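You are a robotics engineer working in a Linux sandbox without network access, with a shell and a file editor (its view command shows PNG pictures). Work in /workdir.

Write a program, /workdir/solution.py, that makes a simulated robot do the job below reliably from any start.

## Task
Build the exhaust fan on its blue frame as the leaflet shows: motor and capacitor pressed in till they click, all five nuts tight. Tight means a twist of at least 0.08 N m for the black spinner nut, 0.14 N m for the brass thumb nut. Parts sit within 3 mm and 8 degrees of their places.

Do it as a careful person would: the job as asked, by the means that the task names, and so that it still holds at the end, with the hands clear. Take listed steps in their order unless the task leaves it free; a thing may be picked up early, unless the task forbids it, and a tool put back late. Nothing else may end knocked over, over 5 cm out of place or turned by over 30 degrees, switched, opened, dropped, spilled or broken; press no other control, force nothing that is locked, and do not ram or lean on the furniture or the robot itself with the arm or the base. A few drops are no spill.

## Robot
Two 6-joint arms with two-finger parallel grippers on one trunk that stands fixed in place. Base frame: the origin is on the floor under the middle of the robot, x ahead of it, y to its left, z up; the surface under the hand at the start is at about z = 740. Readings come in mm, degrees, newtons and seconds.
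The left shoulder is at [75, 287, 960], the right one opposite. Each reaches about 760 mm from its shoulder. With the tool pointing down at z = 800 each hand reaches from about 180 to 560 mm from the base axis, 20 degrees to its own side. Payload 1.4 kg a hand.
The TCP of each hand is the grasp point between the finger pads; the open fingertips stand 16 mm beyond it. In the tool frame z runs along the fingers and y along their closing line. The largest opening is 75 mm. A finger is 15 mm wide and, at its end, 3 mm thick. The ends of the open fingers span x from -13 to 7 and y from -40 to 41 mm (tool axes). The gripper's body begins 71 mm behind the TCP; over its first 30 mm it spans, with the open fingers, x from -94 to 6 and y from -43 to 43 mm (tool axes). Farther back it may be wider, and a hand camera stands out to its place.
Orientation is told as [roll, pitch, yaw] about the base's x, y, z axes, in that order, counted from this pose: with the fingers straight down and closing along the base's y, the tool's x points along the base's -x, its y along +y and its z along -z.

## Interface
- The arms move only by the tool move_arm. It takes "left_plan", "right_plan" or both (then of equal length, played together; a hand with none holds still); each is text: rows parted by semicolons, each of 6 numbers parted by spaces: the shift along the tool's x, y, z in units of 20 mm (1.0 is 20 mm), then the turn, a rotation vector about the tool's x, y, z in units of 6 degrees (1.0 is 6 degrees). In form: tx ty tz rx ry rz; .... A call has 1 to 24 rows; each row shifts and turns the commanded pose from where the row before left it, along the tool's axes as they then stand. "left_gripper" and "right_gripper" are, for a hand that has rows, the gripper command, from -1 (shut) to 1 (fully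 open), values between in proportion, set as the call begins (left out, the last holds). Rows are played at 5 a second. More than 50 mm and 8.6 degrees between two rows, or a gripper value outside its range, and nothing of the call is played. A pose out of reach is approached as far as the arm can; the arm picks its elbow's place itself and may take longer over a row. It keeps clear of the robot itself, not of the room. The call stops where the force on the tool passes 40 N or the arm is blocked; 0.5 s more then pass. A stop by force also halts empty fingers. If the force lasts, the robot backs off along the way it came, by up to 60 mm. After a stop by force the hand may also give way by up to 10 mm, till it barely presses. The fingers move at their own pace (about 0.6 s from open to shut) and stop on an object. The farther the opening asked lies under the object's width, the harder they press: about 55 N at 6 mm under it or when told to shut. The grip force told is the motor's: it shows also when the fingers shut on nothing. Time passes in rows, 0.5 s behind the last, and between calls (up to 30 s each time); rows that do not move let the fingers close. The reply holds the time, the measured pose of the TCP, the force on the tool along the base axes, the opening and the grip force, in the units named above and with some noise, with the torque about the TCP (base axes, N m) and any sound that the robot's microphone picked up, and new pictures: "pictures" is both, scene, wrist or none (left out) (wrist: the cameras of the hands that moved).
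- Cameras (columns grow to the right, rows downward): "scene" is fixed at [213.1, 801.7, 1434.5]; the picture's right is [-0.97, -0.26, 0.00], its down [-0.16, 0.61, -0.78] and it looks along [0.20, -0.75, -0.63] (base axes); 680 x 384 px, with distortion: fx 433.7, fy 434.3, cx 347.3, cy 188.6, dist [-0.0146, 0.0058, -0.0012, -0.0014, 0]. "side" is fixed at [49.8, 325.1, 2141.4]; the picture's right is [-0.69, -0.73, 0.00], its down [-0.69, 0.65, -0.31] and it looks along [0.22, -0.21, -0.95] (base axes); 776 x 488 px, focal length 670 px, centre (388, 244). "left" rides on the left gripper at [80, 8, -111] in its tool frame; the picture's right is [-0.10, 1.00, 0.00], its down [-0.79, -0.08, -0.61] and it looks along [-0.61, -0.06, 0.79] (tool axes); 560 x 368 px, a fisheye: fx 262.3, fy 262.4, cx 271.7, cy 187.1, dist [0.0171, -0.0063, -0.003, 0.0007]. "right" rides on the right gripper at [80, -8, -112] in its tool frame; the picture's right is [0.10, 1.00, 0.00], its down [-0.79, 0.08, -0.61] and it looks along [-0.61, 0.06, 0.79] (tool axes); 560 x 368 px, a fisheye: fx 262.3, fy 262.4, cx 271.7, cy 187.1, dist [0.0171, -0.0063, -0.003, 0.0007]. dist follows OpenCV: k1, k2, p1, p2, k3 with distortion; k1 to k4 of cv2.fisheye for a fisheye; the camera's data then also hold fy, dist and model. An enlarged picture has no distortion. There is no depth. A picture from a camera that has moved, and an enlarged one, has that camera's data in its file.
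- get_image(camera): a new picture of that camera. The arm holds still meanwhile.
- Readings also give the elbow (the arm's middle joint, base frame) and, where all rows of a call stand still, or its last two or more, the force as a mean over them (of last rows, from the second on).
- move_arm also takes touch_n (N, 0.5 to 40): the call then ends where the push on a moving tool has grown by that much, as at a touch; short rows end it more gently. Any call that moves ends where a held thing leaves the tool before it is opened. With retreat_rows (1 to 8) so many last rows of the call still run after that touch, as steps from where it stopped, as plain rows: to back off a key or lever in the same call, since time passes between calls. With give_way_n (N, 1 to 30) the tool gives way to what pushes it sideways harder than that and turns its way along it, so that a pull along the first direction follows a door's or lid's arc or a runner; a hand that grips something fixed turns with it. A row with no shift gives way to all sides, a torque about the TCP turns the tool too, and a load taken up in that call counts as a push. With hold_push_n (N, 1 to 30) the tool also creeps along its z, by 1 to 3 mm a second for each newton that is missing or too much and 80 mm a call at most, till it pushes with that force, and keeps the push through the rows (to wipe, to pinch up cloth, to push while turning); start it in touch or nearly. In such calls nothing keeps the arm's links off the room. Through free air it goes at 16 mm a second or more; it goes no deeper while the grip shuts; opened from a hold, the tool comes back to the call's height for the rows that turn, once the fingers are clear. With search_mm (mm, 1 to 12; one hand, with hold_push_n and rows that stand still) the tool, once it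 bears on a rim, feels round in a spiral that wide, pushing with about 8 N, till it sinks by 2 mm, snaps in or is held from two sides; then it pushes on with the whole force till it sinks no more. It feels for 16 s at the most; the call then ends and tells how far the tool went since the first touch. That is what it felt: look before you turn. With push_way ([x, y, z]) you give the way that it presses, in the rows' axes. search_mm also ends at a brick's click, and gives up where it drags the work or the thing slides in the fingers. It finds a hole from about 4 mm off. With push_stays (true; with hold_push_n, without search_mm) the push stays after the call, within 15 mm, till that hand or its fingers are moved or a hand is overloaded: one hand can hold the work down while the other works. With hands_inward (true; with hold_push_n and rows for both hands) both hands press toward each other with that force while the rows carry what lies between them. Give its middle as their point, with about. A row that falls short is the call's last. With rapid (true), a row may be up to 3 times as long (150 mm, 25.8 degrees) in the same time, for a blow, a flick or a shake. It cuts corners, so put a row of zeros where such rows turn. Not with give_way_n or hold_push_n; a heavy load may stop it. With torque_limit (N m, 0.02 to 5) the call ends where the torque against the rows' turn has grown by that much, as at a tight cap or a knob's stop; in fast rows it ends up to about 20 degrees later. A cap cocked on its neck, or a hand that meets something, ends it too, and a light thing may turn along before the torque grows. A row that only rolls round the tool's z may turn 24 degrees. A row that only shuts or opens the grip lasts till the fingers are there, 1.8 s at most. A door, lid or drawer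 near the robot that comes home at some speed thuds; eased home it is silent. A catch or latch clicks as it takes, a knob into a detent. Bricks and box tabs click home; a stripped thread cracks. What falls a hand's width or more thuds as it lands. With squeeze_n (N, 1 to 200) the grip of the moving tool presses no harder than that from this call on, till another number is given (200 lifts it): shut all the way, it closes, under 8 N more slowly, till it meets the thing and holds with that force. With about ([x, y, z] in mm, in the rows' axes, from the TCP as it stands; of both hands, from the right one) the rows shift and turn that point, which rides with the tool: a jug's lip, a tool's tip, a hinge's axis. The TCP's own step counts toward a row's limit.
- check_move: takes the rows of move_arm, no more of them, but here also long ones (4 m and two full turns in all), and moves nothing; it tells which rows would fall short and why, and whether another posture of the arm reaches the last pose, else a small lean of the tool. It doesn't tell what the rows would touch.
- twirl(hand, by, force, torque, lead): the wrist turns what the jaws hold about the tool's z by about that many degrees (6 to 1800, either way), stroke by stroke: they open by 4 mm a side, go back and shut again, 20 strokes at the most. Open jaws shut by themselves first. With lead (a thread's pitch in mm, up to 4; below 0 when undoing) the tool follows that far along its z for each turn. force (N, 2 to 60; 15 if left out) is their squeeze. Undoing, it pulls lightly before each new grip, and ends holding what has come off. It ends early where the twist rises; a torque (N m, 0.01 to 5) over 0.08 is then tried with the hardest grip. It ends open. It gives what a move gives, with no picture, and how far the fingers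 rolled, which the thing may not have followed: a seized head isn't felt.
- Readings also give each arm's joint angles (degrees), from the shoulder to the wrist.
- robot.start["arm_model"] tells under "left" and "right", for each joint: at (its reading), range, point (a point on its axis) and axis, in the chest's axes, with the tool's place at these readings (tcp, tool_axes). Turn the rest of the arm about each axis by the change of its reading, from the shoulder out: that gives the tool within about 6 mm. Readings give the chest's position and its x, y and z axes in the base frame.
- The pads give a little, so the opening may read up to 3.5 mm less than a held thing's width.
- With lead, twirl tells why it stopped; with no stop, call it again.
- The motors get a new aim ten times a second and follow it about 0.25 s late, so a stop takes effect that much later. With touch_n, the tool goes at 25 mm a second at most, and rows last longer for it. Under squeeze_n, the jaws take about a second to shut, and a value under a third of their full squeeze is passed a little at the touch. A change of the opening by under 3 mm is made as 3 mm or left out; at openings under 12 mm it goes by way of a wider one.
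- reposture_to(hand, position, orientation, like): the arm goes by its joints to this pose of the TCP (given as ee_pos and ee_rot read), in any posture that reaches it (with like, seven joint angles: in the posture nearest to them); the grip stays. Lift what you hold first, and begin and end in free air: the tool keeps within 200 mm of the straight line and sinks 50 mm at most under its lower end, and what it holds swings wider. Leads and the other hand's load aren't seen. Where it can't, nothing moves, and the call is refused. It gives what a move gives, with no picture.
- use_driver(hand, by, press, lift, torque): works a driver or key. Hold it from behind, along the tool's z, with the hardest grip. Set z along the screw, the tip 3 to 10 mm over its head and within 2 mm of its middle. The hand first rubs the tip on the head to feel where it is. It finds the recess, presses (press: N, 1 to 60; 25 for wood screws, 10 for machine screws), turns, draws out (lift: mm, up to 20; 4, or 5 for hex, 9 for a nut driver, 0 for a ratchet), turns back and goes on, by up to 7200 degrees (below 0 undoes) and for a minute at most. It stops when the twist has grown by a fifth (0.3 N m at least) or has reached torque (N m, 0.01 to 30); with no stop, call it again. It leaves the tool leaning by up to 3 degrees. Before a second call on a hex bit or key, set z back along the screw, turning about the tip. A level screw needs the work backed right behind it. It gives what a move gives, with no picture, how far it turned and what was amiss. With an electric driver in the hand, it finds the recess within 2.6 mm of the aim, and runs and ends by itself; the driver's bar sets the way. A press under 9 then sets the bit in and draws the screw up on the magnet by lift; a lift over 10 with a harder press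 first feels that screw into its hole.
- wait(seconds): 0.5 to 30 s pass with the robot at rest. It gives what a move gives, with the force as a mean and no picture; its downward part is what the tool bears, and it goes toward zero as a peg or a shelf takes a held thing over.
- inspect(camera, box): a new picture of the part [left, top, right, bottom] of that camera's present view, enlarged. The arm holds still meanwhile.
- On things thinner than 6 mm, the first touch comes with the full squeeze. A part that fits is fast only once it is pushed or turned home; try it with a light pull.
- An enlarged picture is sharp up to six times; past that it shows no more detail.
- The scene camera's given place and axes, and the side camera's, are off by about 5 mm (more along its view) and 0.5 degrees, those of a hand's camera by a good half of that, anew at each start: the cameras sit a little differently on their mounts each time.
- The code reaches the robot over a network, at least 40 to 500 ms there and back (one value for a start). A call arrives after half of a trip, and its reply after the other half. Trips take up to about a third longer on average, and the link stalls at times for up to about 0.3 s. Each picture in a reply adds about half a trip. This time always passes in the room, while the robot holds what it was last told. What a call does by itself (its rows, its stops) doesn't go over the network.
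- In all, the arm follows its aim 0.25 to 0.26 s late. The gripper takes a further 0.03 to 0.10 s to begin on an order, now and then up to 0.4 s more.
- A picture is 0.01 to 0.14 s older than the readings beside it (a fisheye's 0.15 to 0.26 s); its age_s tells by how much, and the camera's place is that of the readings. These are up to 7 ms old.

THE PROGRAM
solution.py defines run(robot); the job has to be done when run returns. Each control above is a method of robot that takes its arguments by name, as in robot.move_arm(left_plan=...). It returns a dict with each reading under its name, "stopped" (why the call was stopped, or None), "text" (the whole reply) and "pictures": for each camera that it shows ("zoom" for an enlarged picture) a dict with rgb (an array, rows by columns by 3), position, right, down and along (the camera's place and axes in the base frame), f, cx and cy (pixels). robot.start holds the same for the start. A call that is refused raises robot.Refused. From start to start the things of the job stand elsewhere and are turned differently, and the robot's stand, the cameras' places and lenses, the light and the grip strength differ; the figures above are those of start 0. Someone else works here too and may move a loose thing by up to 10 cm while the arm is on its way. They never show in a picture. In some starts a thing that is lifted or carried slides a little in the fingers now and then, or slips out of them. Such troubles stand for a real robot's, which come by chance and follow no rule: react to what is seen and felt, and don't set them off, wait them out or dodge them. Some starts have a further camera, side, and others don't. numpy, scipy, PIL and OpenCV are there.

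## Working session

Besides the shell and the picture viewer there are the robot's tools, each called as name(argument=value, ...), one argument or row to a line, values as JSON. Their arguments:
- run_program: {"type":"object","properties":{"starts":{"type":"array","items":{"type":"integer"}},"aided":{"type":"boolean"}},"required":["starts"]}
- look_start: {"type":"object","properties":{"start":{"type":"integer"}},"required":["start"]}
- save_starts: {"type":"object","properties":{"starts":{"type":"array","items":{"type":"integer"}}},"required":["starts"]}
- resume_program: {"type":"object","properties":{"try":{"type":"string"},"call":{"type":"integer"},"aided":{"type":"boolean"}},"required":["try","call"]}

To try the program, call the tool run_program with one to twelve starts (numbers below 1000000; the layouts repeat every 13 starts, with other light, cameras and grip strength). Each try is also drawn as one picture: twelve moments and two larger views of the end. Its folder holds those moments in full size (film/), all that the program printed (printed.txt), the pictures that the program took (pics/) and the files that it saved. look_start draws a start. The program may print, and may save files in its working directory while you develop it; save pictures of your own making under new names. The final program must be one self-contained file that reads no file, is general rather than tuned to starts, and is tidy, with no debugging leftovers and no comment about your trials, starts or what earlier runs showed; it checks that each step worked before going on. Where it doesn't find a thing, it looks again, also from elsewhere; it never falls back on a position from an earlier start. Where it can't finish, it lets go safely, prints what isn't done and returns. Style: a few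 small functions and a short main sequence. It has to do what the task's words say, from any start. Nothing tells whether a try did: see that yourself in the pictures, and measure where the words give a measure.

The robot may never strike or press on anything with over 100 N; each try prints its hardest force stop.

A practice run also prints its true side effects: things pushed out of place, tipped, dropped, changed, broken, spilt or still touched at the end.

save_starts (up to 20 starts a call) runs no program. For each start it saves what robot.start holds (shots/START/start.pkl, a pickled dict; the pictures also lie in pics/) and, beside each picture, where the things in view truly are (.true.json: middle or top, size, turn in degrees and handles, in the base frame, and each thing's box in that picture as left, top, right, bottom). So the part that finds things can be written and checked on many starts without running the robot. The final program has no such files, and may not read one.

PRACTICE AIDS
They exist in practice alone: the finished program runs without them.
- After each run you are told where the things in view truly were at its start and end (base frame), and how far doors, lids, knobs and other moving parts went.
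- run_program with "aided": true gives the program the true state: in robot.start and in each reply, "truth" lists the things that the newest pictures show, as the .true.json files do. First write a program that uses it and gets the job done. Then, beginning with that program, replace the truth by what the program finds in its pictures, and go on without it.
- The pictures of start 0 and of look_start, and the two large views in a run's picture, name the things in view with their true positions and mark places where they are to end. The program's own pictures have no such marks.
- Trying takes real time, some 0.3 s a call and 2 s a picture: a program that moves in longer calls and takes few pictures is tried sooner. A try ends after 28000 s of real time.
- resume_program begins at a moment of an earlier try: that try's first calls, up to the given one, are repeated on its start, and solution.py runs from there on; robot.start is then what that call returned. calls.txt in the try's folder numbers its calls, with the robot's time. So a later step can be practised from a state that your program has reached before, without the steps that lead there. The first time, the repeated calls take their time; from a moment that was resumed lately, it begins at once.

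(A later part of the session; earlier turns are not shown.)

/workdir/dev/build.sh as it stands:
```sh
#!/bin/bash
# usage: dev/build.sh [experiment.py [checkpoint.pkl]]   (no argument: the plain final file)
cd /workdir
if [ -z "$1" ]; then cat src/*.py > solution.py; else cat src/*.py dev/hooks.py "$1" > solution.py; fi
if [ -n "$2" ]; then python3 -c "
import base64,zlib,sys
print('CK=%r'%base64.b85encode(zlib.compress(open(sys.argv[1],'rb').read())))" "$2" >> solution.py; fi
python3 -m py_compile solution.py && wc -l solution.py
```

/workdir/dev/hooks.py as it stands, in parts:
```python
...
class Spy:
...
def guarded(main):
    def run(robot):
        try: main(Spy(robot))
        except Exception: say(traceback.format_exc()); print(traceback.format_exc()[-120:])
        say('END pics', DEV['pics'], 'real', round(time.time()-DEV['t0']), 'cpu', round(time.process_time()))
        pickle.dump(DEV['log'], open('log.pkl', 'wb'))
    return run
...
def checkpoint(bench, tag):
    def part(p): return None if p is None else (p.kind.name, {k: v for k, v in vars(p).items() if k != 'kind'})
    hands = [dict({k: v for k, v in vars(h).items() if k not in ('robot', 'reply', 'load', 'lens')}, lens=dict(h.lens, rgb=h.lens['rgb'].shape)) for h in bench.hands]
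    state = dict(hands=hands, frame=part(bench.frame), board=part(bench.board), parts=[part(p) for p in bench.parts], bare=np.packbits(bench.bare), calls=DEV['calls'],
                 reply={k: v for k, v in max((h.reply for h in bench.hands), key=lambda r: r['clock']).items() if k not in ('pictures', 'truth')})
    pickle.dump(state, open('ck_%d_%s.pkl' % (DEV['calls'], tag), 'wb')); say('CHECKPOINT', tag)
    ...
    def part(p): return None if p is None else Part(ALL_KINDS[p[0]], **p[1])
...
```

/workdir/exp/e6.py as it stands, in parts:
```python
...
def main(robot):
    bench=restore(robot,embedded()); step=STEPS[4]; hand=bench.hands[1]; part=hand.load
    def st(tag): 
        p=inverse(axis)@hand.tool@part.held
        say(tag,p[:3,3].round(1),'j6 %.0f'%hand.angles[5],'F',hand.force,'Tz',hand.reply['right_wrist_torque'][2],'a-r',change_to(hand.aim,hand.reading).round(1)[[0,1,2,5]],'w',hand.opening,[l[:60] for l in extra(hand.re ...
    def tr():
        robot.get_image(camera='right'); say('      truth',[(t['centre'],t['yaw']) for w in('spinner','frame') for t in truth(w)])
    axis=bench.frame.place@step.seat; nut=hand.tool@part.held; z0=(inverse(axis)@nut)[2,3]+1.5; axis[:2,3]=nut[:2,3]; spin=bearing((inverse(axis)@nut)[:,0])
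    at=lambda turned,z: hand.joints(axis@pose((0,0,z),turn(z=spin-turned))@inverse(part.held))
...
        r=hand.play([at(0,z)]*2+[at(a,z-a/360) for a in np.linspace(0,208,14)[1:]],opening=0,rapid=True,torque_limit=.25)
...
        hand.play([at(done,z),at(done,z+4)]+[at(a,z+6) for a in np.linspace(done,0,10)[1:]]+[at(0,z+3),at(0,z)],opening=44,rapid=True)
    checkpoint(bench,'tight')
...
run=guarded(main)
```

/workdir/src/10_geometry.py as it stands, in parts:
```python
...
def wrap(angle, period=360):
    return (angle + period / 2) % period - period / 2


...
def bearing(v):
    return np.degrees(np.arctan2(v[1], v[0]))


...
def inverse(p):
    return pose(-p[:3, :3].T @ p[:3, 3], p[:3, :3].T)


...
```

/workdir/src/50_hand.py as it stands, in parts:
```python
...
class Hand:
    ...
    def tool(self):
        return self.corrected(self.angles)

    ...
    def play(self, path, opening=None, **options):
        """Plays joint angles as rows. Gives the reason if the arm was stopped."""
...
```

resume_program(
  try="023_start0",
  call=414,
  aided=true,
)

```text
start 0: the program ran to its end; ended at 604 s after 10 calls; force stops 0; side effects: xf spinner is still touched; picture: runs/024_start0/film.png
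truly, at the start (base frame, mm): blue exhaust fan frame middle [466.0, 63.0, 791.0], turned -93.0 degrees; yellow shaft collar middle [451.0, -110.0, 746.0], turned -125.0 degrees; small red rotor middle [282.0, 52.0, 755.0], turned -121.0 degrees; cream duct ring middle [375.0, 307.0, 756.0], turned -96.0 degrees; small black guard middle [557.0, 255.0, 759.0], turned 178.0 degrees; long spacer middle [368.0, -85.0, 786.0], turned 90.0 degrees; long spacer middle [368.0, -135.0, 786.0], turned 90.0 degrees; long spacer middle [368.0, -185.0, 786.0], turned 90.0 degrees; long spacer middle [368.0, -235.0, 786.0], turned 90.0 degrees; small grey motor middle [569.0, -94.0, 762.0], turned -175.0 degrees; small round capacitor middle [447.0, -293.0, 750.0], turned -71.0 degrees; black spinner nut middle [346.0, -288.0, 749.0], turned -7.0 degrees; brass thumb nut middle [238.0, -323.0, 747.0], turned 77.0 degrees; brass thumb nut middle [490.0, -210.0, 747.0], turned 107.0 degrees; brass thumb nut middle [286.0, -319.0, 747.0], turned -39.0 degrees; brass thumb nut middle [213.0, -138.0, 747.0], turned -171.0 degrees
truly, at the end (base frame, mm): blue exhaust fan frame middle [301.0, 54.0, 791.0], turned -3.0 degrees; small red rotor middle [301.0, 56.0, 812.0], turned 37.0 degrees; cream duct ring middle [375.0, 307.0, 756.0], turned -96.0 degrees; small black guard middle [557.0, 255.0, 759.0], turned 178.0 degrees; long spacer middle [368.0, -85.0, 786.0], turned 90.0 degrees; long spacer middle [368.0, -135.0, 786.0], turned 90.0 degrees; long spacer middle [368.0, -185.0, 786.0], turned 90.0 degrees; long spacer middle [368.0, -235.0, 786.0], turned 90.0 degrees; small grey motor middle [301.0, 49.0, 792.0], turned -2.0 degrees; small round capacitor middle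 [354.0, 51.0, 767.0], turned -141.0 degrees; black spinner nut middle [301.0, 54.0, 842.0], turned 171.0 degrees; brass thumb nut middle [490.0, -210.0, 747.0], turned 107.0 degrees; brass thumb nut middle [213.0, -138.0, 747.0], turned -171.0 degrees; peg board middle [323.0, -160.0, 752.0], turned -90.0 degrees; leaflet middle [751.0, 82.0, 873.0], turned -91.0 degrees
truly, parts that move: brown spares box lid flap turns from 90 (shut) to 0 (open) degrees: 0 at the start, 0 to 0 on the way, 0 at the end; brown spares box lid turns from 90 (shut) to 0 (open) degrees: 0 at the start, 0 to 0 on the way, 0 at the end
```

```bash
cd /workdir && grep -v "  sink\|examine\|load share\|STOPPED" $(ls -d runs/* | tail -1)/dev.txt | cut -c1-220 | tail -52
```

```text
 587.6 #415 turned 0 [1.5 0.1 4.3] j6 -88 F [1.3 9.3 3.7] Tz -0.12 a-r [0. 0. 0. 0.] w 24.6 ['stopped in row 3 (right hand): the torque grew by the amount']
 587.6 #416       truth [([301.0, 53.0, 843.0], -131.0), ([301.0, 54.0, 791.0], -3.0)]
 587.6 #416 CHECKPOINT tight
 592.7 #418 back [-0.3 -0.1  5.4] j6 -88 F [-0.1 -0.5  3.1] Tz -0.03 a-r [ 0.8  0.3 -1.  -0.1] w 43.5 []
 595.9 #419 again [-1.5  0.7  5. ] j6 -60 F [-3.7 -8.8  0. ] Tz 0.08 a-r [ 0.4  0.7 -0.6 -1.4] w 24.6 []
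 595.9 #420       truth [([301.0, 54.0, 842.0], -160.0), ([301.0, 54.0, 791.0], -3.0)]
 600.6 #422 back [ 1.  -2.4  5.1] j6 -87 F [0.2 1.3 2. ] Tz -0.04 a-r [-0.9  1.5 -0.5  0.4] w 43.5 []
 603.8 #423 again [-0.9 -0.3  4.2] j6 -59 F [-5.6 -8.6 -0.4] Tz 0.08 a-r [-0.2  1.5  0.2 -0.9] w 25.0 []
 603.8 #424       truth [([301.0, 54.0, 842.0], 171.0), ([301.0, 54.0, 791.0], -3.0)]
 603.8 #424 END pics 3 real 219 cpu 1
```

```bash
cd /workdir && python3 - <<'E'
s=open('exp/e6.py').read()
a=s.index("    z=z0\n")
s=s[:a]+'''    z=z0; short=0; total=0; hand.play([at(0,z)]*2)
    for k in range(20):
        r=hand.play([at(0,z)]*2+[at(a,z-a/360) for a in np.linspace(0,208,14)[1:]],opening=0,rapid=True,torque_limit=.25)
        done=wrap(spin-bearing((inverse(axis)@hand.tool@part.held)[:,0])-100)+100; z=max(0,z-done/360); total+=done; st('turned %d %.0f'%(done,total))
        if k%3==0 or r: tr()
        short=short+1 if r and done<50 else 0
        if short==2: break
        hand.play([at(done,z),at(done,z+4)]+[at(a,z+6) for a in np.linspace(done,0,10)[1:]]+[at(0,z+3),at(0,z)],opening=44,rapid=True)
    checkpoint(bench,'tight')
    for lim in (.25,.5):
        hand.play([at(done,z),at(done,z+4)]+[at(a,z+6) for a in np.linspace(done,0,4)[1:]]+[at(0,z+3),at(0,z)],opening=44,rapid=True); st('back')
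        r=hand.play([at(0,z)]*2+[at(a,z) for a in np.linspace(0,24,13)[1:]],opening=0,torque_limit=lim); st('again'); tr(); done=15
run=guarded(main)
'''
open('exp/e6.py','w').write(s)
E
dev/build.sh exp/e6.py runs/023_start0/ck_414_spinner_in.pkl
```

```text
1639 solution.py
```

resume_program(
  try="023_start0",
  call=414,
  aided=true,
)

```text
start 0: the program ran to its end; ended at 722 s after 48 calls; force stops 0; side effects: xf spinner is still touched; picture: runs/025_start0/film.png
truly, at the start (base frame, mm): blue exhaust fan frame middle [466.0, 63.0, 791.0], turned -93.0 degrees; yellow shaft collar middle [451.0, -110.0, 746.0], turned -125.0 degrees; small red rotor middle [282.0, 52.0, 755.0], turned -121.0 degrees; cream duct ring middle [375.0, 307.0, 756.0], turned -96.0 degrees; small black guard middle [557.0, 255.0, 759.0], turned 178.0 degrees; long spacer middle [368.0, -85.0, 786.0], turned 90.0 degrees; long spacer middle [368.0, -135.0, 786.0], turned 90.0 degrees; long spacer middle [368.0, -185.0, 786.0], turned 90.0 degrees; long spacer middle [368.0, -235.0, 786.0], turned 90.0 degrees; small grey motor middle [569.0, -94.0, 762.0], turned -175.0 degrees; small round capacitor middle [447.0, -293.0, 750.0], turned -71.0 degrees; black spinner nut middle [346.0, -288.0, 749.0], turned -7.0 degrees; brass thumb nut middle [238.0, -323.0, 747.0], turned 77.0 degrees; brass thumb nut middle [490.0, -210.0, 747.0], turned 107.0 degrees; brass thumb nut middle [286.0, -319.0, 747.0], turned -39.0 degrees; brass thumb nut middle [213.0, -138.0, 747.0], turned -171.0 degrees
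truly, at the end (base frame, mm): blue exhaust fan frame middle [303.0, 52.0, 791.0], turned -153.0 degrees; small red rotor middle [305.0, 51.0, 812.0], turned -114.0 degrees; cream duct ring middle [375.0, 307.0, 756.0], turned -96.0 degrees; small black guard middle [557.0, 255.0, 759.0], turned 178.0 degrees; long spacer middle [364.0, -94.0, 786.0], turned 92.0 degrees; long spacer middle [366.0, -144.0, 786.0], turned 92.0 degrees; long spacer middle [367.0, -194.0, 786.0], turned 92.0 degrees; long spacer middle [369.0, -244.0, 786.0], turned 92.0 degrees; small grey motor middle [301.0, 57.0, 792.0], turned -152.0 degrees; small round capacitor middle [256.0, 28.0, 767.0], turned 69.0 degrees; black spinner nut middle [303.0, 52.0, 836.0], turned 76.0 degrees; brass thumb nut middle [490.0, -210.0, 747.0], turned 107.0 degrees; brass thumb nut middle [213.0, -138.0, 747.0], turned -171.0 degrees; peg board middle [321.0, -171.0, 752.0], turned -88.0 degrees; leaflet middle [751.0, 82.0, 873.0], turned -91.0 degrees
truly, parts that move: brown spares box lid flap turns from 90 (shut) to 0 (open) degrees: 0 at the start, 0 to 0 on the way, 0 at the end
```

```bash
cd /workdir && grep -v "  sink\|examine\|load share\|STOPPED" $(ls -d runs/* | tail -1)/dev.txt | cut -c1-200 | tail -52
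```

```text
 591.1 #416 turned 205 205 [ 4.  -6.6  3.2] j6 107 F [5.8 5.5 2.9] Tz 0.08 a-r [-5.   6.5  1.  -2.3] w 24.6 []
 591.1 #417       truth [([310.0, 44.0, 842.0], 22.0), ([310.0, 44.0, 791.0], -4.0)]
 599.1 #419 turned 204 410 [  0.6 -10.8   0.3] j6 106 F [ 5.   4.1 -0.2] Tz 0.06 a-r [-1.3 10.   3.3 -2.8] w 24.6 []
 606.1 #421 turned 204 615 [-1.  -8.8 -0.7] j6 106 F [3.8 2.4 0. ] Tz 0.05 a-r [ 0.1  8.1  3.7 -3.3] w 24.6 []
 613.1 #423 turned 204 820 [ 3.1 -7.9 -1.5] j6 106 F [6.2 6.2 1.4] Tz 0.05 a-r [-3.7  7.2  3.8 -2.9] w 24.6 []
 613.1 #424       truth [([310.0, 41.0, 841.0], -92.0), ([310.0, 41.0, 791.0], -20.0)]
 620.2 #426 turned 204 1024 [  0.2 -12.7  -0.7] j6 106 F [4.6 3.2 1.2] Tz 0.06 a-r [-1.  11.7  2.6 -3.3] w 24.6 []
 627.2 #428 turned 205 1229 [ 5.8 -6.2 -2.9] j6 106 F [ 6.3  6.6 -0.2] Tz 0.03 a-r [-6.2  5.6  4.1 -2.7] w 24.6 []
 635.0 #430 turned 205 1434 [ 7.9 -9.8 -0.3] j6 106 F [6.2 1.9 2. ] Tz 0.07 a-r [-8.6  9.4  1.  -2.4] w 25.0 []
 635.0 #431       truth [([312.0, 44.0, 842.0], -152.0), ([314.0, 43.0, 793.0], -37.0)]
 643.0 #433 turned 204 1639 [  5.2 -10.1  -2.3] j6 106 F [5.1 4.3 0.8] Tz 0.1 a-r [-5.7  9.2  2.5 -2.7] w 25.0 []
 650.5 #435 turned 206 1846 [  6.  -10.4  -1.2] j6 108 F [ 3.2  1.3 -0.7] Tz 0.08 a-r [-6.9  9.9  0.9 -1.1] w 25.0 []
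 657.5 #437 turned 205 2051 [ 6.4 -9.4 -2.5] j6 106 F [7.9 5.3 1.4] Tz 0.07 a-r [-7.1  8.7  2.1 -2.5] w 24.6 []
 657.5 #438       truth [([312.0, 43.0, 839.0], 113.0), ([312.0, 43.0, 791.0], -35.0)]
 665.4 #440 turned 205 2256 [ 6.3 -9.4 -3.2] j6 106 F [6.6 6.1 0.1] Tz 0.08 a-r [-7.2  8.7  2.9 -2.5] w 24.6 []
 672.9 #442 turned 206 2463 [ 6.7 -8.3 -1.7] j6 108 F [7.8 4.4 3.1] Tz 0.07 a-r [-7.2  7.5  1.2 -0.8] w 24.6 []
 680.9 #444 turned 205 2669 [ 5.3 -9.5 -3. ] j6 107 F [ 6.6  5.4 -1.8] Tz 0.07 a-r [-6.2  9.   2.7 -2.3] w 25.0 []
 680.9 #445       truth [([311.0, 42.0, 838.0], -2.0), ([312.0, 41.0, 792.0], -42.0)]
 688.9 #447 turned 205 2874 [  6.9 -10.   -2.3] j6 107 F [8.2 5.5 0.8] Tz 0.09 a-r [-7.7  9.3  2.  -2.3] w 24.6 []
 695.9 #449 turned 87 2961 [  1.1 -14.8  -1.1] j6 -6 F [ 0.6 -0.8  1. ] Tz -0.06 a-r [0. 0. 0. 0.] w 25.0 ['stopped in row 9 (right hand): the torque grew by the amount']
 695.9 #450       truth [([307.0, 40.0, 837.0], 167.0), ([307.0, 40.0, 792.0], -62.0)]
 701.6 #452 turned 42 3004 [-2.3 -4.3  0.6] j6 -46 F [3.7 7.7 3.9] Tz -0.23 a-r [0. 0. 0. 0.] w 25.0 ['stopped in row 6 (right hand): the torque grew by the amount']
 701.6 #453       truth [([302.0, 42.0, 836.0], 125.0), ([302.0, 42.0, 791.0], -108.0)]
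 706.7 #455 turned 13 3018 [-1.  -1.1  0.7] j6 -74 F [3.  6.2 2.9] Tz -0.19 a-r [0. 0. 0. 0.] w 25.3 ['stopped in row 5 (right hand): the torque grew by the amount']
 706.7 #456       truth [([304.0, 48.0, 836.0], 111.0), ([304.0, 48.0, 791.0], -128.0)]
 706.7 #456 CHECKPOINT tight
 708.9 #457 back [-0.3 -1.6  0.2] j6 -90 F [1.4 2.5 0.5] Tz -0.06 a-r [ 0.7  0.4 -0.2 -3.3] w 44.2 []
 713.3 #458 again [-0.7 -0.  -0.3] j6 -74 F [3.8 8.1 2. ] Tz -0.08 a-r [0. 0. 0. 0.] w 25.0 ['stopped in row 13 (right hand): the torque grew by the amoun']
 713.3 #459       truth [([304.0, 50.0, 836.0], 95.0), ([304.0, 50.0, 791.0], -134.0)]
 716.4 #460 back [-1.1 -2.  -0.8] j6 -87 F [-2.4 -4.9 -0.5] Tz -0.07 a-r [1.4 1.  0.7 0.2] w 43.8 []
 721.5 #461 again [-0.1  1.9  0.2] j6 -68 F [-3.5 -9.1  0.2] Tz 0.41 a-r [-0.4 -1.  -0.2 -3.6] w 25.0 []
 721.5 #462       truth [([303.0, 52.0, 836.0], 76.0), ([303.0, 52.0, 791.0], -153.0)]
 721.5 #462 END pics 10 real 236 cpu 1
```

```bash
cd /workdir && ls && wc -l src/*.py exp/*.py dev/*.py
```

```text
__pycache__
dev
exp
pics
runs
shots
solution.py
src
start0
v
   115 src/10_geometry.py
   131 src/20_solids.py
   159 src/30_parts.py
   197 src/40_vision.py
    96 src/45_recognise.py
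   159 src/50_hand.py
    62 src/60_travel.py
    89 src/70_calibrate.py
    71 src/75_bench.py
   162 src/78_plan.py
   171 src/82_handle.py
    50 src/86_install.py
    18 exp/e1.py
    23 exp/e2.py
     5 exp/e3.py
    38 exp/e4.py
     9 exp/e5.py
    60 exp/e6.py
    98 dev/base0.py
    31 dev/calfit.py
    44 dev/dims.py
    47 dev/fingerfit.py
   116 dev/hooks.py
    25 dev/joints.py
    33 dev/layouts.py
    33 dev/lib.py
    14 dev/log.py
    12 dev/mont.py
    14 dev/t1.py
    12 dev/t2.py
     8 dev/t3.py
    19 dev/t4.py
    27 dev/t5.py
    10 dev/t6.py
     7 dev/t7.py
   110 dev/trk0.py
  2275 total
```

```bash
cd /workdir && cat src/00*.py src/10_geometry.py src/20_solids.py src/30_parts.py 2>/dev/null
```

```text
"""Builds the exhaust fan on its blue frame. Lengths are in mm, angles in degrees, poses are 4 x 4."""
import itertools
from copy import copy
from dataclasses import dataclass
from functools import cache, cached_property

import cv2
import numpy as np
from scipy.optimize import least_squares
from scipy.spatial import ConvexHull

# ---------------------------------------------------------------- poses and arm kinematics

TABLE = 740.0
UP = np.array([0.0, 0.0, 1.0])
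FINGERS_DOWN = np.diag([-1.0, 1.0, -1.0])
SHOULDER = {"left": np.array([60.0, 300.0, 960.0]), "right": np.array([60.0, -300.0, 960.0])}
UPPER_ARM, FOREARM, WRIST_LINK, WRIST_TO_TCP = 264.0, (245.0, 0.0, 60.0), 74.03, (44.0, 0.0, 166.3)
JOINT_LOW = np.array([-140, -88, 24, -88, -88, -116])
JOINT_HIGH = np.array([140, 118, 175, 88, 88, 116])


class Trouble(Exception):
    """A step did not work out."""


def norm(v, axis=None):
    return np.linalg.norm(v, axis=axis)


def unit(v):
    return np.asarray(v, float) / (norm(v) + 1e-12)


def wrap(angle, period=360):
    return (angle + period / 2) % period - period / 2


def turn(x=0.0, y=0.0, z=0.0):
    """The rotation matrix of a rotation vector."""
    return cv2.Rodrigues(np.radians([float(x), float(y), float(z)]))[0]


def turn_of(rotation):
    return np.degrees(cv2.Rodrigues(np.ascontiguousarray(rotation[:3, :3]))[0].ravel())


def angle_between(a, b):
    return np.degrees(np.arccos(np.clip(unit(a) @ unit(b), -1, 1)))


def bearing(v):
    return np.degrees(np.arctan2(v[1], v[0]))


def pose(position=(0, 0, 0), rotation=np.eye(3)):
    result = np.eye(4)
    result[:3, :3], result[:3, 3] = rotation, position
    return result


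def inverse(p):
    return pose(-p[:3, :3].T @ p[:3, 3], p[:3, :3].T)


def spun(angle):
    return pose(rotation=turn(z=angle))


def carry(p, points):
    return np.asarray(points, float) @ p[:3, :3].T + p[:3, 3]


def moved(p, change):
    """The pose shifted by change[:3] and turned about its origin by change[3:], if given, in the outer axes."""
    return pose(p[:3, 3] + change[:3], turn(*change[3:]) @ p[:3, :3])


def raised(p, height):
    return moved(p, height * UP)


def change_to(goal, start):
    return np.r_[goal[:3, 3] - start[:3, 3], turn_of(goal[:3, :3] @ start[:3, :3].T)]


def tool_axes(yaw, lean=0.0):
    """Fingers down, leaning toward the bearing yaw; the hand's camera is on the opposite side."""
    return turn(z=yaw) @ turn(y=-lean) @ FINGERS_DOWN


def forward(side, joints):
    a, b, c, d, e, f = joints
    swing = turn(z=a)
    wrist_axes = turn(y=b + c + d - 180)
    wrist = [20, 0, 0] + turn(y=b)[:, 2] * UPPER_ARM + turn(y=b + c - 90) @ FOREARM - wrist_axes[:, 2] * WRIST_LINK
    axes = swing @ wrist_axes @ turn(x=e) @ FINGERS_DOWN @ turn(z=f)
    return pose(SHOULDER[side] + swing @ wrist + axes @ WRIST_TO_TCP, axes)


def joints_for(side, tool):
    """The joint angles for a tool pose, or for a stack of them; beyond the arm's reach the elbow comes out straight."""
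    x, y, z = (tool[..., :3, 3] - tool[..., :3, :3] @ WRIST_TO_TCP - SHOULDER[side]).T
    a = np.arctan2(y, x)
    ahead, left, up = (tool[..., row, :3].T for row in range(3))
    ahead, left = np.cos(a) * ahead + np.sin(a) * left, np.cos(a) * left - np.sin(a) * ahead
    e, pitch = np.arcsin(np.clip(left[2], -1, 1)), np.arctan2(-ahead[2], -up[2])
    f = np.arctan2((ahead[0] * np.sin(pitch) + up[0] * np.cos(pitch)) * np.sin(e) + left[0] * np.cos(e),
                   up[0] * np.sin(pitch) - ahead[0] * np.cos(pitch))
    out, z = np.hypot(x, y) + WRIST_LINK * np.sin(pitch) - 20, z + WRIST_LINK * np.cos(pitch)
    forearm = norm(FOREARM)
    bend = np.arccos(np.clip((out ** 2 + z ** 2 - UPPER_ARM ** 2 - forearm ** 2) / (2 * UPPER_ARM * forearm), -1, 1))
    b = np.arctan2(out, z) - np.arctan2(forearm * np.sin(bend), UPPER_ARM + forearm * np.cos(bend))
    c = bend + np.arctan2(FOREARM[2], FOREARM[0])
    return np.degrees([a, b, c, pitch + np.pi - b - c, e, f]).T


# ---------------------------------------------------------------- solids and their edges
# An edge sample is a row of six numbers: a point and the edge's direction there.

def line(a, b, step=2.0):
    a, b = np.array(a, float), np.array(b, float)
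    count = int(max(2, norm(b - a) // step))
    return np.c_[a + np.outer((np.arange(count) + 0.5) / count, b - a), np.tile(unit(b - a), (count, 1))]


def lines(corners, step=2.0):
    return np.vstack([line(a, b, step) for a, b in zip(corners, corners[1:])])


def ring(radius, z, at=(0, 0), span=(0, 360)):
    count = int((12 + 6 * radius ** 0.6) * (span[1] - span[0]) / 360)
    a = np.radians(span[0] + (span[1] - span[0]) * (np.arange(count) + 0.5) / count)
    return np.c_[at[0] + radius * np.cos(a), at[1] + radius * np.sin(a), a * 0 + z, -np.sin(a), np.cos(a), a * 0]


def carry_edges(p, edges):
    return np.c_[carry(p, edges[:, :3]), edges[:, 3:] @ p[:3, :3].T]


def quartered(edges):
    return np.vstack([carry_edges(spun(90 * k), edges) for k in range(4)])


def faces_of(corners):
    return np.unique(ConvexHull(corners).equations.round(6), axis=0)


class Lathe:
    """A convex outline of (radius, height) corners, spun about an upright axis."""

    def __init__(self, corners, at=(0, 0), rings=None, limbs=None, span=(0, 360)):
        corners = np.array(corners, float)
        self.at = np.array(at, float)
        solid = corners[:, 0].min() == 0
        self.faces = faces_of(np.vstack([corners, corners * [-1, 1]]) if solid else corners)
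        self.radius = corners[:, 0].max()
        heights = corners[corners[:, 0] == self.radius, 1]
        self.limbs = [(heights.min(), heights.max())] if limbs is None else limbs
        rings = corners[corners[:, 0] > 0] if rings is None else rings
        self.rings = [ring(r, z, at, span) for r, z in rings]
        outline = lines(np.c_[corners, corners[:, 0] * 0][list(range(len(corners))) + [0]], 5)
        self.points = np.vstack([ring(r, z, at)[::2 if r > 8 else 5, :3] for r, z in np.r_[outline[:, :2], corners]])

    def distance(self, points):
        flat = np.c_[np.hypot(*(points[:, :2] - self.at).T), points[:, 2]]
        return (flat @ self.faces[:, :2].T + self.faces[:, 2]).max(1)

    def edges(self, eye):
        away = eye[:2] - self.at
        half = np.arccos(min(1, self.radius / (norm(away) + 1e-9)))
        angles = np.arctan2(away[1], away[0]) + np.array([-half, half])
        sides = self.at + self.radius * np.c_[np.cos(angles), np.sin(angles)]
        return self.rings + [line([*p, low], [*p, high], 1.5 + (high - low) / 25)
                             for p in sides for low, high in self.limbs if high - low > 2]


class Block:
    """The convex hull of some corners, less an upright round hole through the origin."""

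    def __init__(self, corners, hole=0):
        self.corners, self.hole = np.array(corners, float), hole
        self.faces = faces_of(self.corners)
        axes = [np.linspace(a, b, int((b - a) / 7) + 2) for a, b in zip(self.corners.min(0), self.corners.max(0))]
        grid = np.array(list(itertools.product(*axes)))
        self.points = np.vstack([self.corners, grid[abs(self.distance(grid) + 1.9) < 2]])

    def distance(self, points):
        outer = (points @ self.faces[:, :3].T + self.faces[:, 3]).max(1)
        return np.maximum(outer, self.hole - np.hypot(*points[:, :2].T)) if self.hole else outer

    def edges(self, eye):
        return []


def bulk(corners):
    """A round solid that takes up room but shows no edges."""
    return Lathe(corners, rings=[], limbs=[])


def box(xs, ys, zs, hole=0):
    return Block(list(itertools.product(xs, ys, zs)), hole)


class Shape:
    """Some solids, and further edges (marks) that show on them."""

    def __init__(self, *solids, marks=()):
        self.solids, self.marks = solids, list(marks)
        self.points = np.vstack([solid.points for solid in solids])
        self.middle = (self.points.min(0) + self.points.max(0)) / 2
        self.reach = norm(self.points - self.middle, 1).max()

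    def distance(self, points):
        return np.min([solid.distance(points) for solid in self.solids], 0)

    def skin(self, step):
        """Points all over its surface, about a step apart."""
        axes = [np.linspace(a, b, int((b - a) / step) + 2) for a, b in zip(self.points.min(0), self.points.max(0))]
        grid = np.stack(np.meshgrid(*axes), -1).reshape(-1, 3)
        depth = self.distance(grid)
        return grid[(depth < 0.3 * step) & (depth > -0.9 * step)]

    @cached_property
    def fine_points(self):
        return self.skin(1.8)

    def edges(self, eye):
        return np.vstack(self.marks + [edge for solid in self.solids for edge in solid.edges(eye)])

    def hides(self, points, eye, margin):
        """Which of the points it hides from the eye, if grown by the margin."""
        rays = eye - points
        rays /= norm(rays, 1)[:, None]
        closest = ((self.middle - points) * rays).sum(1)
        near = norm(points + rays * closest[:, None] - self.middle, 1) < self.reach + margin
        along = np.maximum(closest - self.reach, 0.5)
        end = np.minimum(closest + self.reach, norm(eye - points, 1))
        hidden = np.zeros(len(points), bool)
        open_rays = np.flatnonzero(near & (along < end))
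        while len(open_rays):
            gap = self.distance(points[open_rays] + rays[open_rays] * along[open_rays, None]) - margin
            hidden[open_rays] = gap < 0
            along[open_rays] += np.maximum(gap, 0.7)
            open_rays = open_rays[(gap >= 0) & (along[open_rays] < end[open_rays])]
        return hidden


# ---------------------------------------------------------------- the hand and the fan's parts

FINGER_TIP = [(x, y, z) for x, z, thick in ((6.9, 16.3, 2.8), (-5.6, 16.3, 2.8), (-14, 5.7, 4.5), (6.9, -12.5, 7.6),
                                            (-31, -12.5, 7.6)) for y in (0, thick)]
FINGER_ROOT = [(x, y, z) for x, z, thick in ((6.9, -12.5, 7.6), (-31, -12.5, 7.6), (6.9, -66, 29), (-94, -66, 29))
               for y in (0.5, thick)]
FINGER_EDGES = np.vstack([
    lines([(-5.6, 0.17, 15), (-14, -0.14, 3.25), (-32, 1.04, -14.2)]), line((6, 0.9, 16.3), (6, 2.1, 16.3), 0.15),
    lines([(6.9, 3.25, 12.3), (6.9, 5.2, 1), (6.9, 7.59, -12.5), (6.9, 10.72, -20.2), (6.9, 18.1, -38)])])
FINGERS = {side: Shape(*(Block(np.array(piece) * [1, side, 1]) for piece in (FINGER_TIP, FINGER_ROOT)))
           for side in (1, -1)}
PALM = Shape(box((-94, 9), (-50, 50), (-101, -66)), box((-82, -6), (-38, 38), (-270, -101)))
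CAMERA = Shape(Block(carry(pose((80, 0, -111), turn(y=-37.5)), box((-20, 20), (-30, 30), (-30, 2)).corners)),
               box((-10, 70), (-16, 16), (-150, -120)))


def hand_shapes(tool, opening):
    return [(PALM, tool)] + [(finger, tool @ pose((0, side * opening / 2, 0))) for side, finger in FINGERS.items()]


def hand_corners(tool, opening):
    shapes = hand_shapes(tool, opening) + [(CAMERA, tool)]
    return np.vstack([carry(place, solid.corners) for shape, place in shapes for solid in shape.solids])


def finger_outline(opening):
    """The fingers' outline as the hand's camera sees it."""
    edges = FINGER_EDGES + [0, opening / 2, 0, 0, 0, 0]
    return Shape(box((-1, 1), (-1, 1), (0, 2)), marks=[edges, edges * [1, -1, 1, 1, -1, 1]])


@dataclass(eq=False)
class Kind:
    """A kind of part. Its origin is in the middle of its foot, and its z axis points up when it is in place."""
    name: str
    shape: Shape
    colour: str
    paint: np.ndarray  # points that have this colour
    patch: tuple  # the least and the greatest size of its colour's patch in a picture
    width: float = 0  # between the fingers
    pinches: tuple = ()  # the height of the grip, and how far the fingertips reach past it; the best first
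    count: int = 1
    symmetry: int = 0  # the turn after which it looks the same; 0 if it is round
    tilts: tuple = (0,)  # the angles of its axis from upright at which it can rest
    reversible: bool = False
    room: float = 5.5  # beside each finger on the way in
    pinch_aside: float = 0


@dataclass(eq=False)
class Part:
    kind: Kind
    place: np.ndarray
    held: np.ndarray = None  # its pose in the tool's axes while a hand has it
    seat: np.ndarray = None  # its pose in the frame's axes once it is built in

    @property
    def shape(self):
        return self.kind.shape

    @property
    def points(self):
        return carry(self.place, self.shape.points)

    @property
    def middle(self):
        return carry(self.place, self.shape.middle)

    @property
    def tilt(self):
        return angle_between(self.place[:3, 2], UP)


def dots(*rings):
    return np.vstack([ring(radius, z)[:, :3] for radius, z in rings])


STUDS = [(x, y) for x in (-66.0, 66.0) for y in (-66.0, 66.0)]
STUD_TOP, SHAFT_TOP, SMALL_CUP = 100.1, 97.0, (52.9, 0.0)
SQUARE = quartered(line([80, -70, 0], [80, 70, 0], 5))


def frame_shape():
    spokes = [carry_edges(spun(90 * k), line([34, side * half, 5], [55, side * half, 5], 4))
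              for k, half in enumerate((12.5, 7.05, 7.05, 7.05)) for side in (1, -1)]
    cups = [Lathe([(inner, 0), (outer, 0), (outer, top), (inner, top)], at, [(outer, top), (inner, top)], [], span)
            for inner, outer, top, at, span in ((25.4, 29.6, 20.45, (0, 0), (-70, 250)),
                                                (10.35, 12.87, 18.5, SMALL_CUP, (0, 360)))]
    studs = [Lathe([(0, 5), (2.9, 5), (2.9, STUD_TOP - 0.6), (2.4, STUD_TOP), (0, STUD_TOP)], stud,
                   [(2.4, STUD_TOP)], [(6, 20), (88, 99)]) for stud in STUDS]
    return Shape(box((-80, 80), (-80, 80), (0, 5), hole=65.8), box((-66, 66), (-7.05, 7.05), (0, 5)),
                 box((-7.05, 7.05), (-66, 66), (0, 5)), box((0, 66), (-12.5, 12.5), (0, 5)), *cups, *studs,
                 marks=[SQUARE + [0, 0, 5, 0, 0, 0], quartered(ring(65.8, 5, span=(18, 72)))] + spokes)


MOTOR_BODY = Shape(Lathe([(0, 0), (23.1, 0), (25, 1.9), (25, 34.1), (23.1, 36), (0, 36)]),
                   Lathe([(0, 36), (7.7, 36), (7.7, 39), (0, 39)], rings=[(7.7, 39)], limbs=[]),
                   Lathe([(0, 39), (3.92, 39), (3.92, 80.7), (0, 80.7)], rings=[(3.92, 80.7)]),
                   Lathe([(0, 80), (2.75, 80), (2.75, 91.4), (2.3, 92), (0, 92)], rings=[(2.3, 92)], limbs=[(83, 91)]))


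def motor_marks():
    """The edges of the motor's key, its two screws and its label."""
    key = [(-5.8, -24.35), (-5.8, -34.8), (5.8, -34.8), (5.8, -24.35)]
    label = [turn(z=angle)[:2, 0] * 25.1 for angle in (-71.5, 45.5)]
    return ([lines([(x, y, z) for x, y in key], 1.2) for z in (2.4, 22)] + [line((*p, 2.4), (*p, 22), 1.6) for p in key]
            + [ring(4, 36.7, at) for at in ((-11.8, -12.1), (11.8, 12.1))]
            + [ring(25.1, z, span=(-71.5, 45.5)) for z in (17.9, 31.9)] + [line((*p, 17.9), (*p, 31.9)) for p in label])


def guard_shape():
    arm = [carry_edges(spun(45), line([70, y, 2], [83, y, 2], 3)) for y in (-5.4, 5.4)]
    lug = np.vstack([ring(3.5, 2.2, (66, 66)), ring(9.7, 2.2, (66, 66), (-80, 170))] + arm)
    lugs = [Block(carry(spun(45 + 90 * k), box((60, 102), (-5, 5), (0, 1.9)).corners)) for k in range(4)]
    return Shape(Lathe([(0, 25), (20.65, 25), (20.65, 37), (19.5, 39), (0, 39)], rings=[(19.05, 39), (4.65, 39)]),
                 bulk([(0, 0), (66, 0), (52, 15), (21, 25), (0, 25)]), *lugs, marks=[ring(67.2, 2.2), quartered(lug)])


def duct_shape():
    return Shape(box((-80, 80), (-80, 80), (30, 33), hole=61),
                 Lathe([(61, 0), (63.5, 0), (63.5, 33), (61, 33)], rings=[(61, 0), (61, 33)], limbs=[]),
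                 marks=[SQUARE + [0, 0, 33, 0, 0, 0], quartered(ring(3.8, 33, (66, 66)))])


FRAME = Kind("frame", frame_shape(), "blue", dots((73, 5)), (60, 200), 59.2, ((16, 8), (17, 6), (18, 5)),
             symmetry=360, room=4)
ROTOR = Kind("rotor", Shape(Lathe([(4.44, 0), (17.9, 0), (17.9, 18), (4.44, 18)], rings=[(17.9, 18)], limbs=[]),
                            Lathe([(4.44, 18), (11.85, 18), (11.85, 30), (4.44, 30)]),
                            bulk([(17, 0), (55, 0), (55, 17.5), (17, 17.5)])),
             "red", dots((8, 30), (15, 18)), (35, 120), 23.7, ((25.5, 5), (27, 4), (28, 3.5)), tilts=(0, 180))
GUARD = Kind("guard", guard_shape(), "blue", dots((8, 39), (13, 39)), (14, 45), 41.3, ((33, 6), (35, 5), (36, 4)),
             symmetry=90)
DUCT = Kind("duct", duct_shape(), "white", dots((70, 33)), (55, 190), 19, ((31.5, 5),),
            symmetry=90, room=4.5, pinch_aside=70.5)
MOTOR = Kind("motor", Shape(*MOTOR_BODY.solids, box((-5.8, 5.8), (-34.8, -24), (2.4, 22)), marks=motor_marks()),
             "grey", dots((25, 6), (25, 14), (12, 36)), (24, 75), 7.9, ((52, 9), (60, 9)), symmetry=360, tilts=(0, 90), room=8)
SPACER = Kind("spacer", Shape(Lathe([(3.43, 1.2), (4.63, 0), (6.98, 0), (6.98, 75.7), (6.76, 76), (4.63, 76), (3.43, 74.8)],
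                                    rings=[(6.98, 0), (4.63, 0), (3.43, 1.2), (6.85, 76), (4.63, 76), (3.43, 74.8)])),
              "grey", dots((5.7, 76), (5.7, 0)), (5, 22), 14, ((64, 10), (66, 4)), count=4, tilts=(0, 90), reversible=True)
CAPACITOR = Kind("capacitor", Shape(Lathe([(0, 0), (8.45, 0), (9.93, 1.3), (9.93, 38.6), (8.5, 40), (0, 40)], limbs=[(2, 17)]),
                                    Lathe([(0, 17.85), (10.2, 17.85), (10.2, 33.85), (0, 33.85)])),
                 "grey", dots((10, 6), (10, 13), (5, 40), (5, 0)), (12, 42), 20.3, ((30, 7), (30, 4)), tilts=(0, 90, 180))
SPINNER = Kind("spinner nut", Shape(Lathe([(0, 2), (12.9, 2), (12.9, 14.1), (10.85, 18), (0, 18)]),
                                    bulk([(0, 0), (8, 0), (8, 2), (0, 2)]), marks=[ring(3, 0), ring(3.4, 0)]),
               "black", dots((13, 9), (7, 18), (9, 2)), (12, 42), 25.8, ((9.5, 6.5), (11, 4.5)), tilts=(0, 90, 180))
NUT = Kind("thumb nut", Shape(Lathe([(3.42, 6), (11.35, 6), (11.35, 15), (3.42, 15)], rings=[(11.35, 6), (11.3, 15), (3.42, 15)]),
                              Lathe([(3.42, 0), (5.9, 0), (5.9, 6), (3.42, 6)], rings=[(5.9, 0), (3.42, 0)])),
           "yellow", dots((7.5, 15), (8.5, 6), (11.4, 10.5)), (8, 36), 22.5, ((10.5, 7.5), (10.5, 5), (11.5, 4)),
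           count=4, tilts=(0, 50, 90, 180))
COLLAR = Kind("collar", Shape(Lathe([(4.38, 0.6), (5, 0), (8.88, 0), (8.88, 12), (5, 12), (4.38, 11.4)],
                                    rings=[(8.88, 0.4), (4.38, 0.6), (8.88, 11.8), (4.38, 11.4)])),
              "yellow", dots((7, 12), (7, 0), (8.9, 6)), (8, 30), 17.7, ((7.5, 5), (9, 4), (10, 3.5)),
              tilts=(0, 90), reversible=True)
BOARD = Kind("board", Shape(box((-75, 75), (-100, 100), (0, 8)),
                            marks=[lines([(-75, -100, 8), (75, -100, 8), (75, 100, 8), (-75, 100, 8), (-75, -100, 8)], 5)]),
             "wood", dots((40, 8)), (0, 0))
LOOSE_KINDS = [ROTOR, GUARD, DUCT, MOTOR, SPACER, CAPACITOR, SPINNER, NUT, COLLAR]
```

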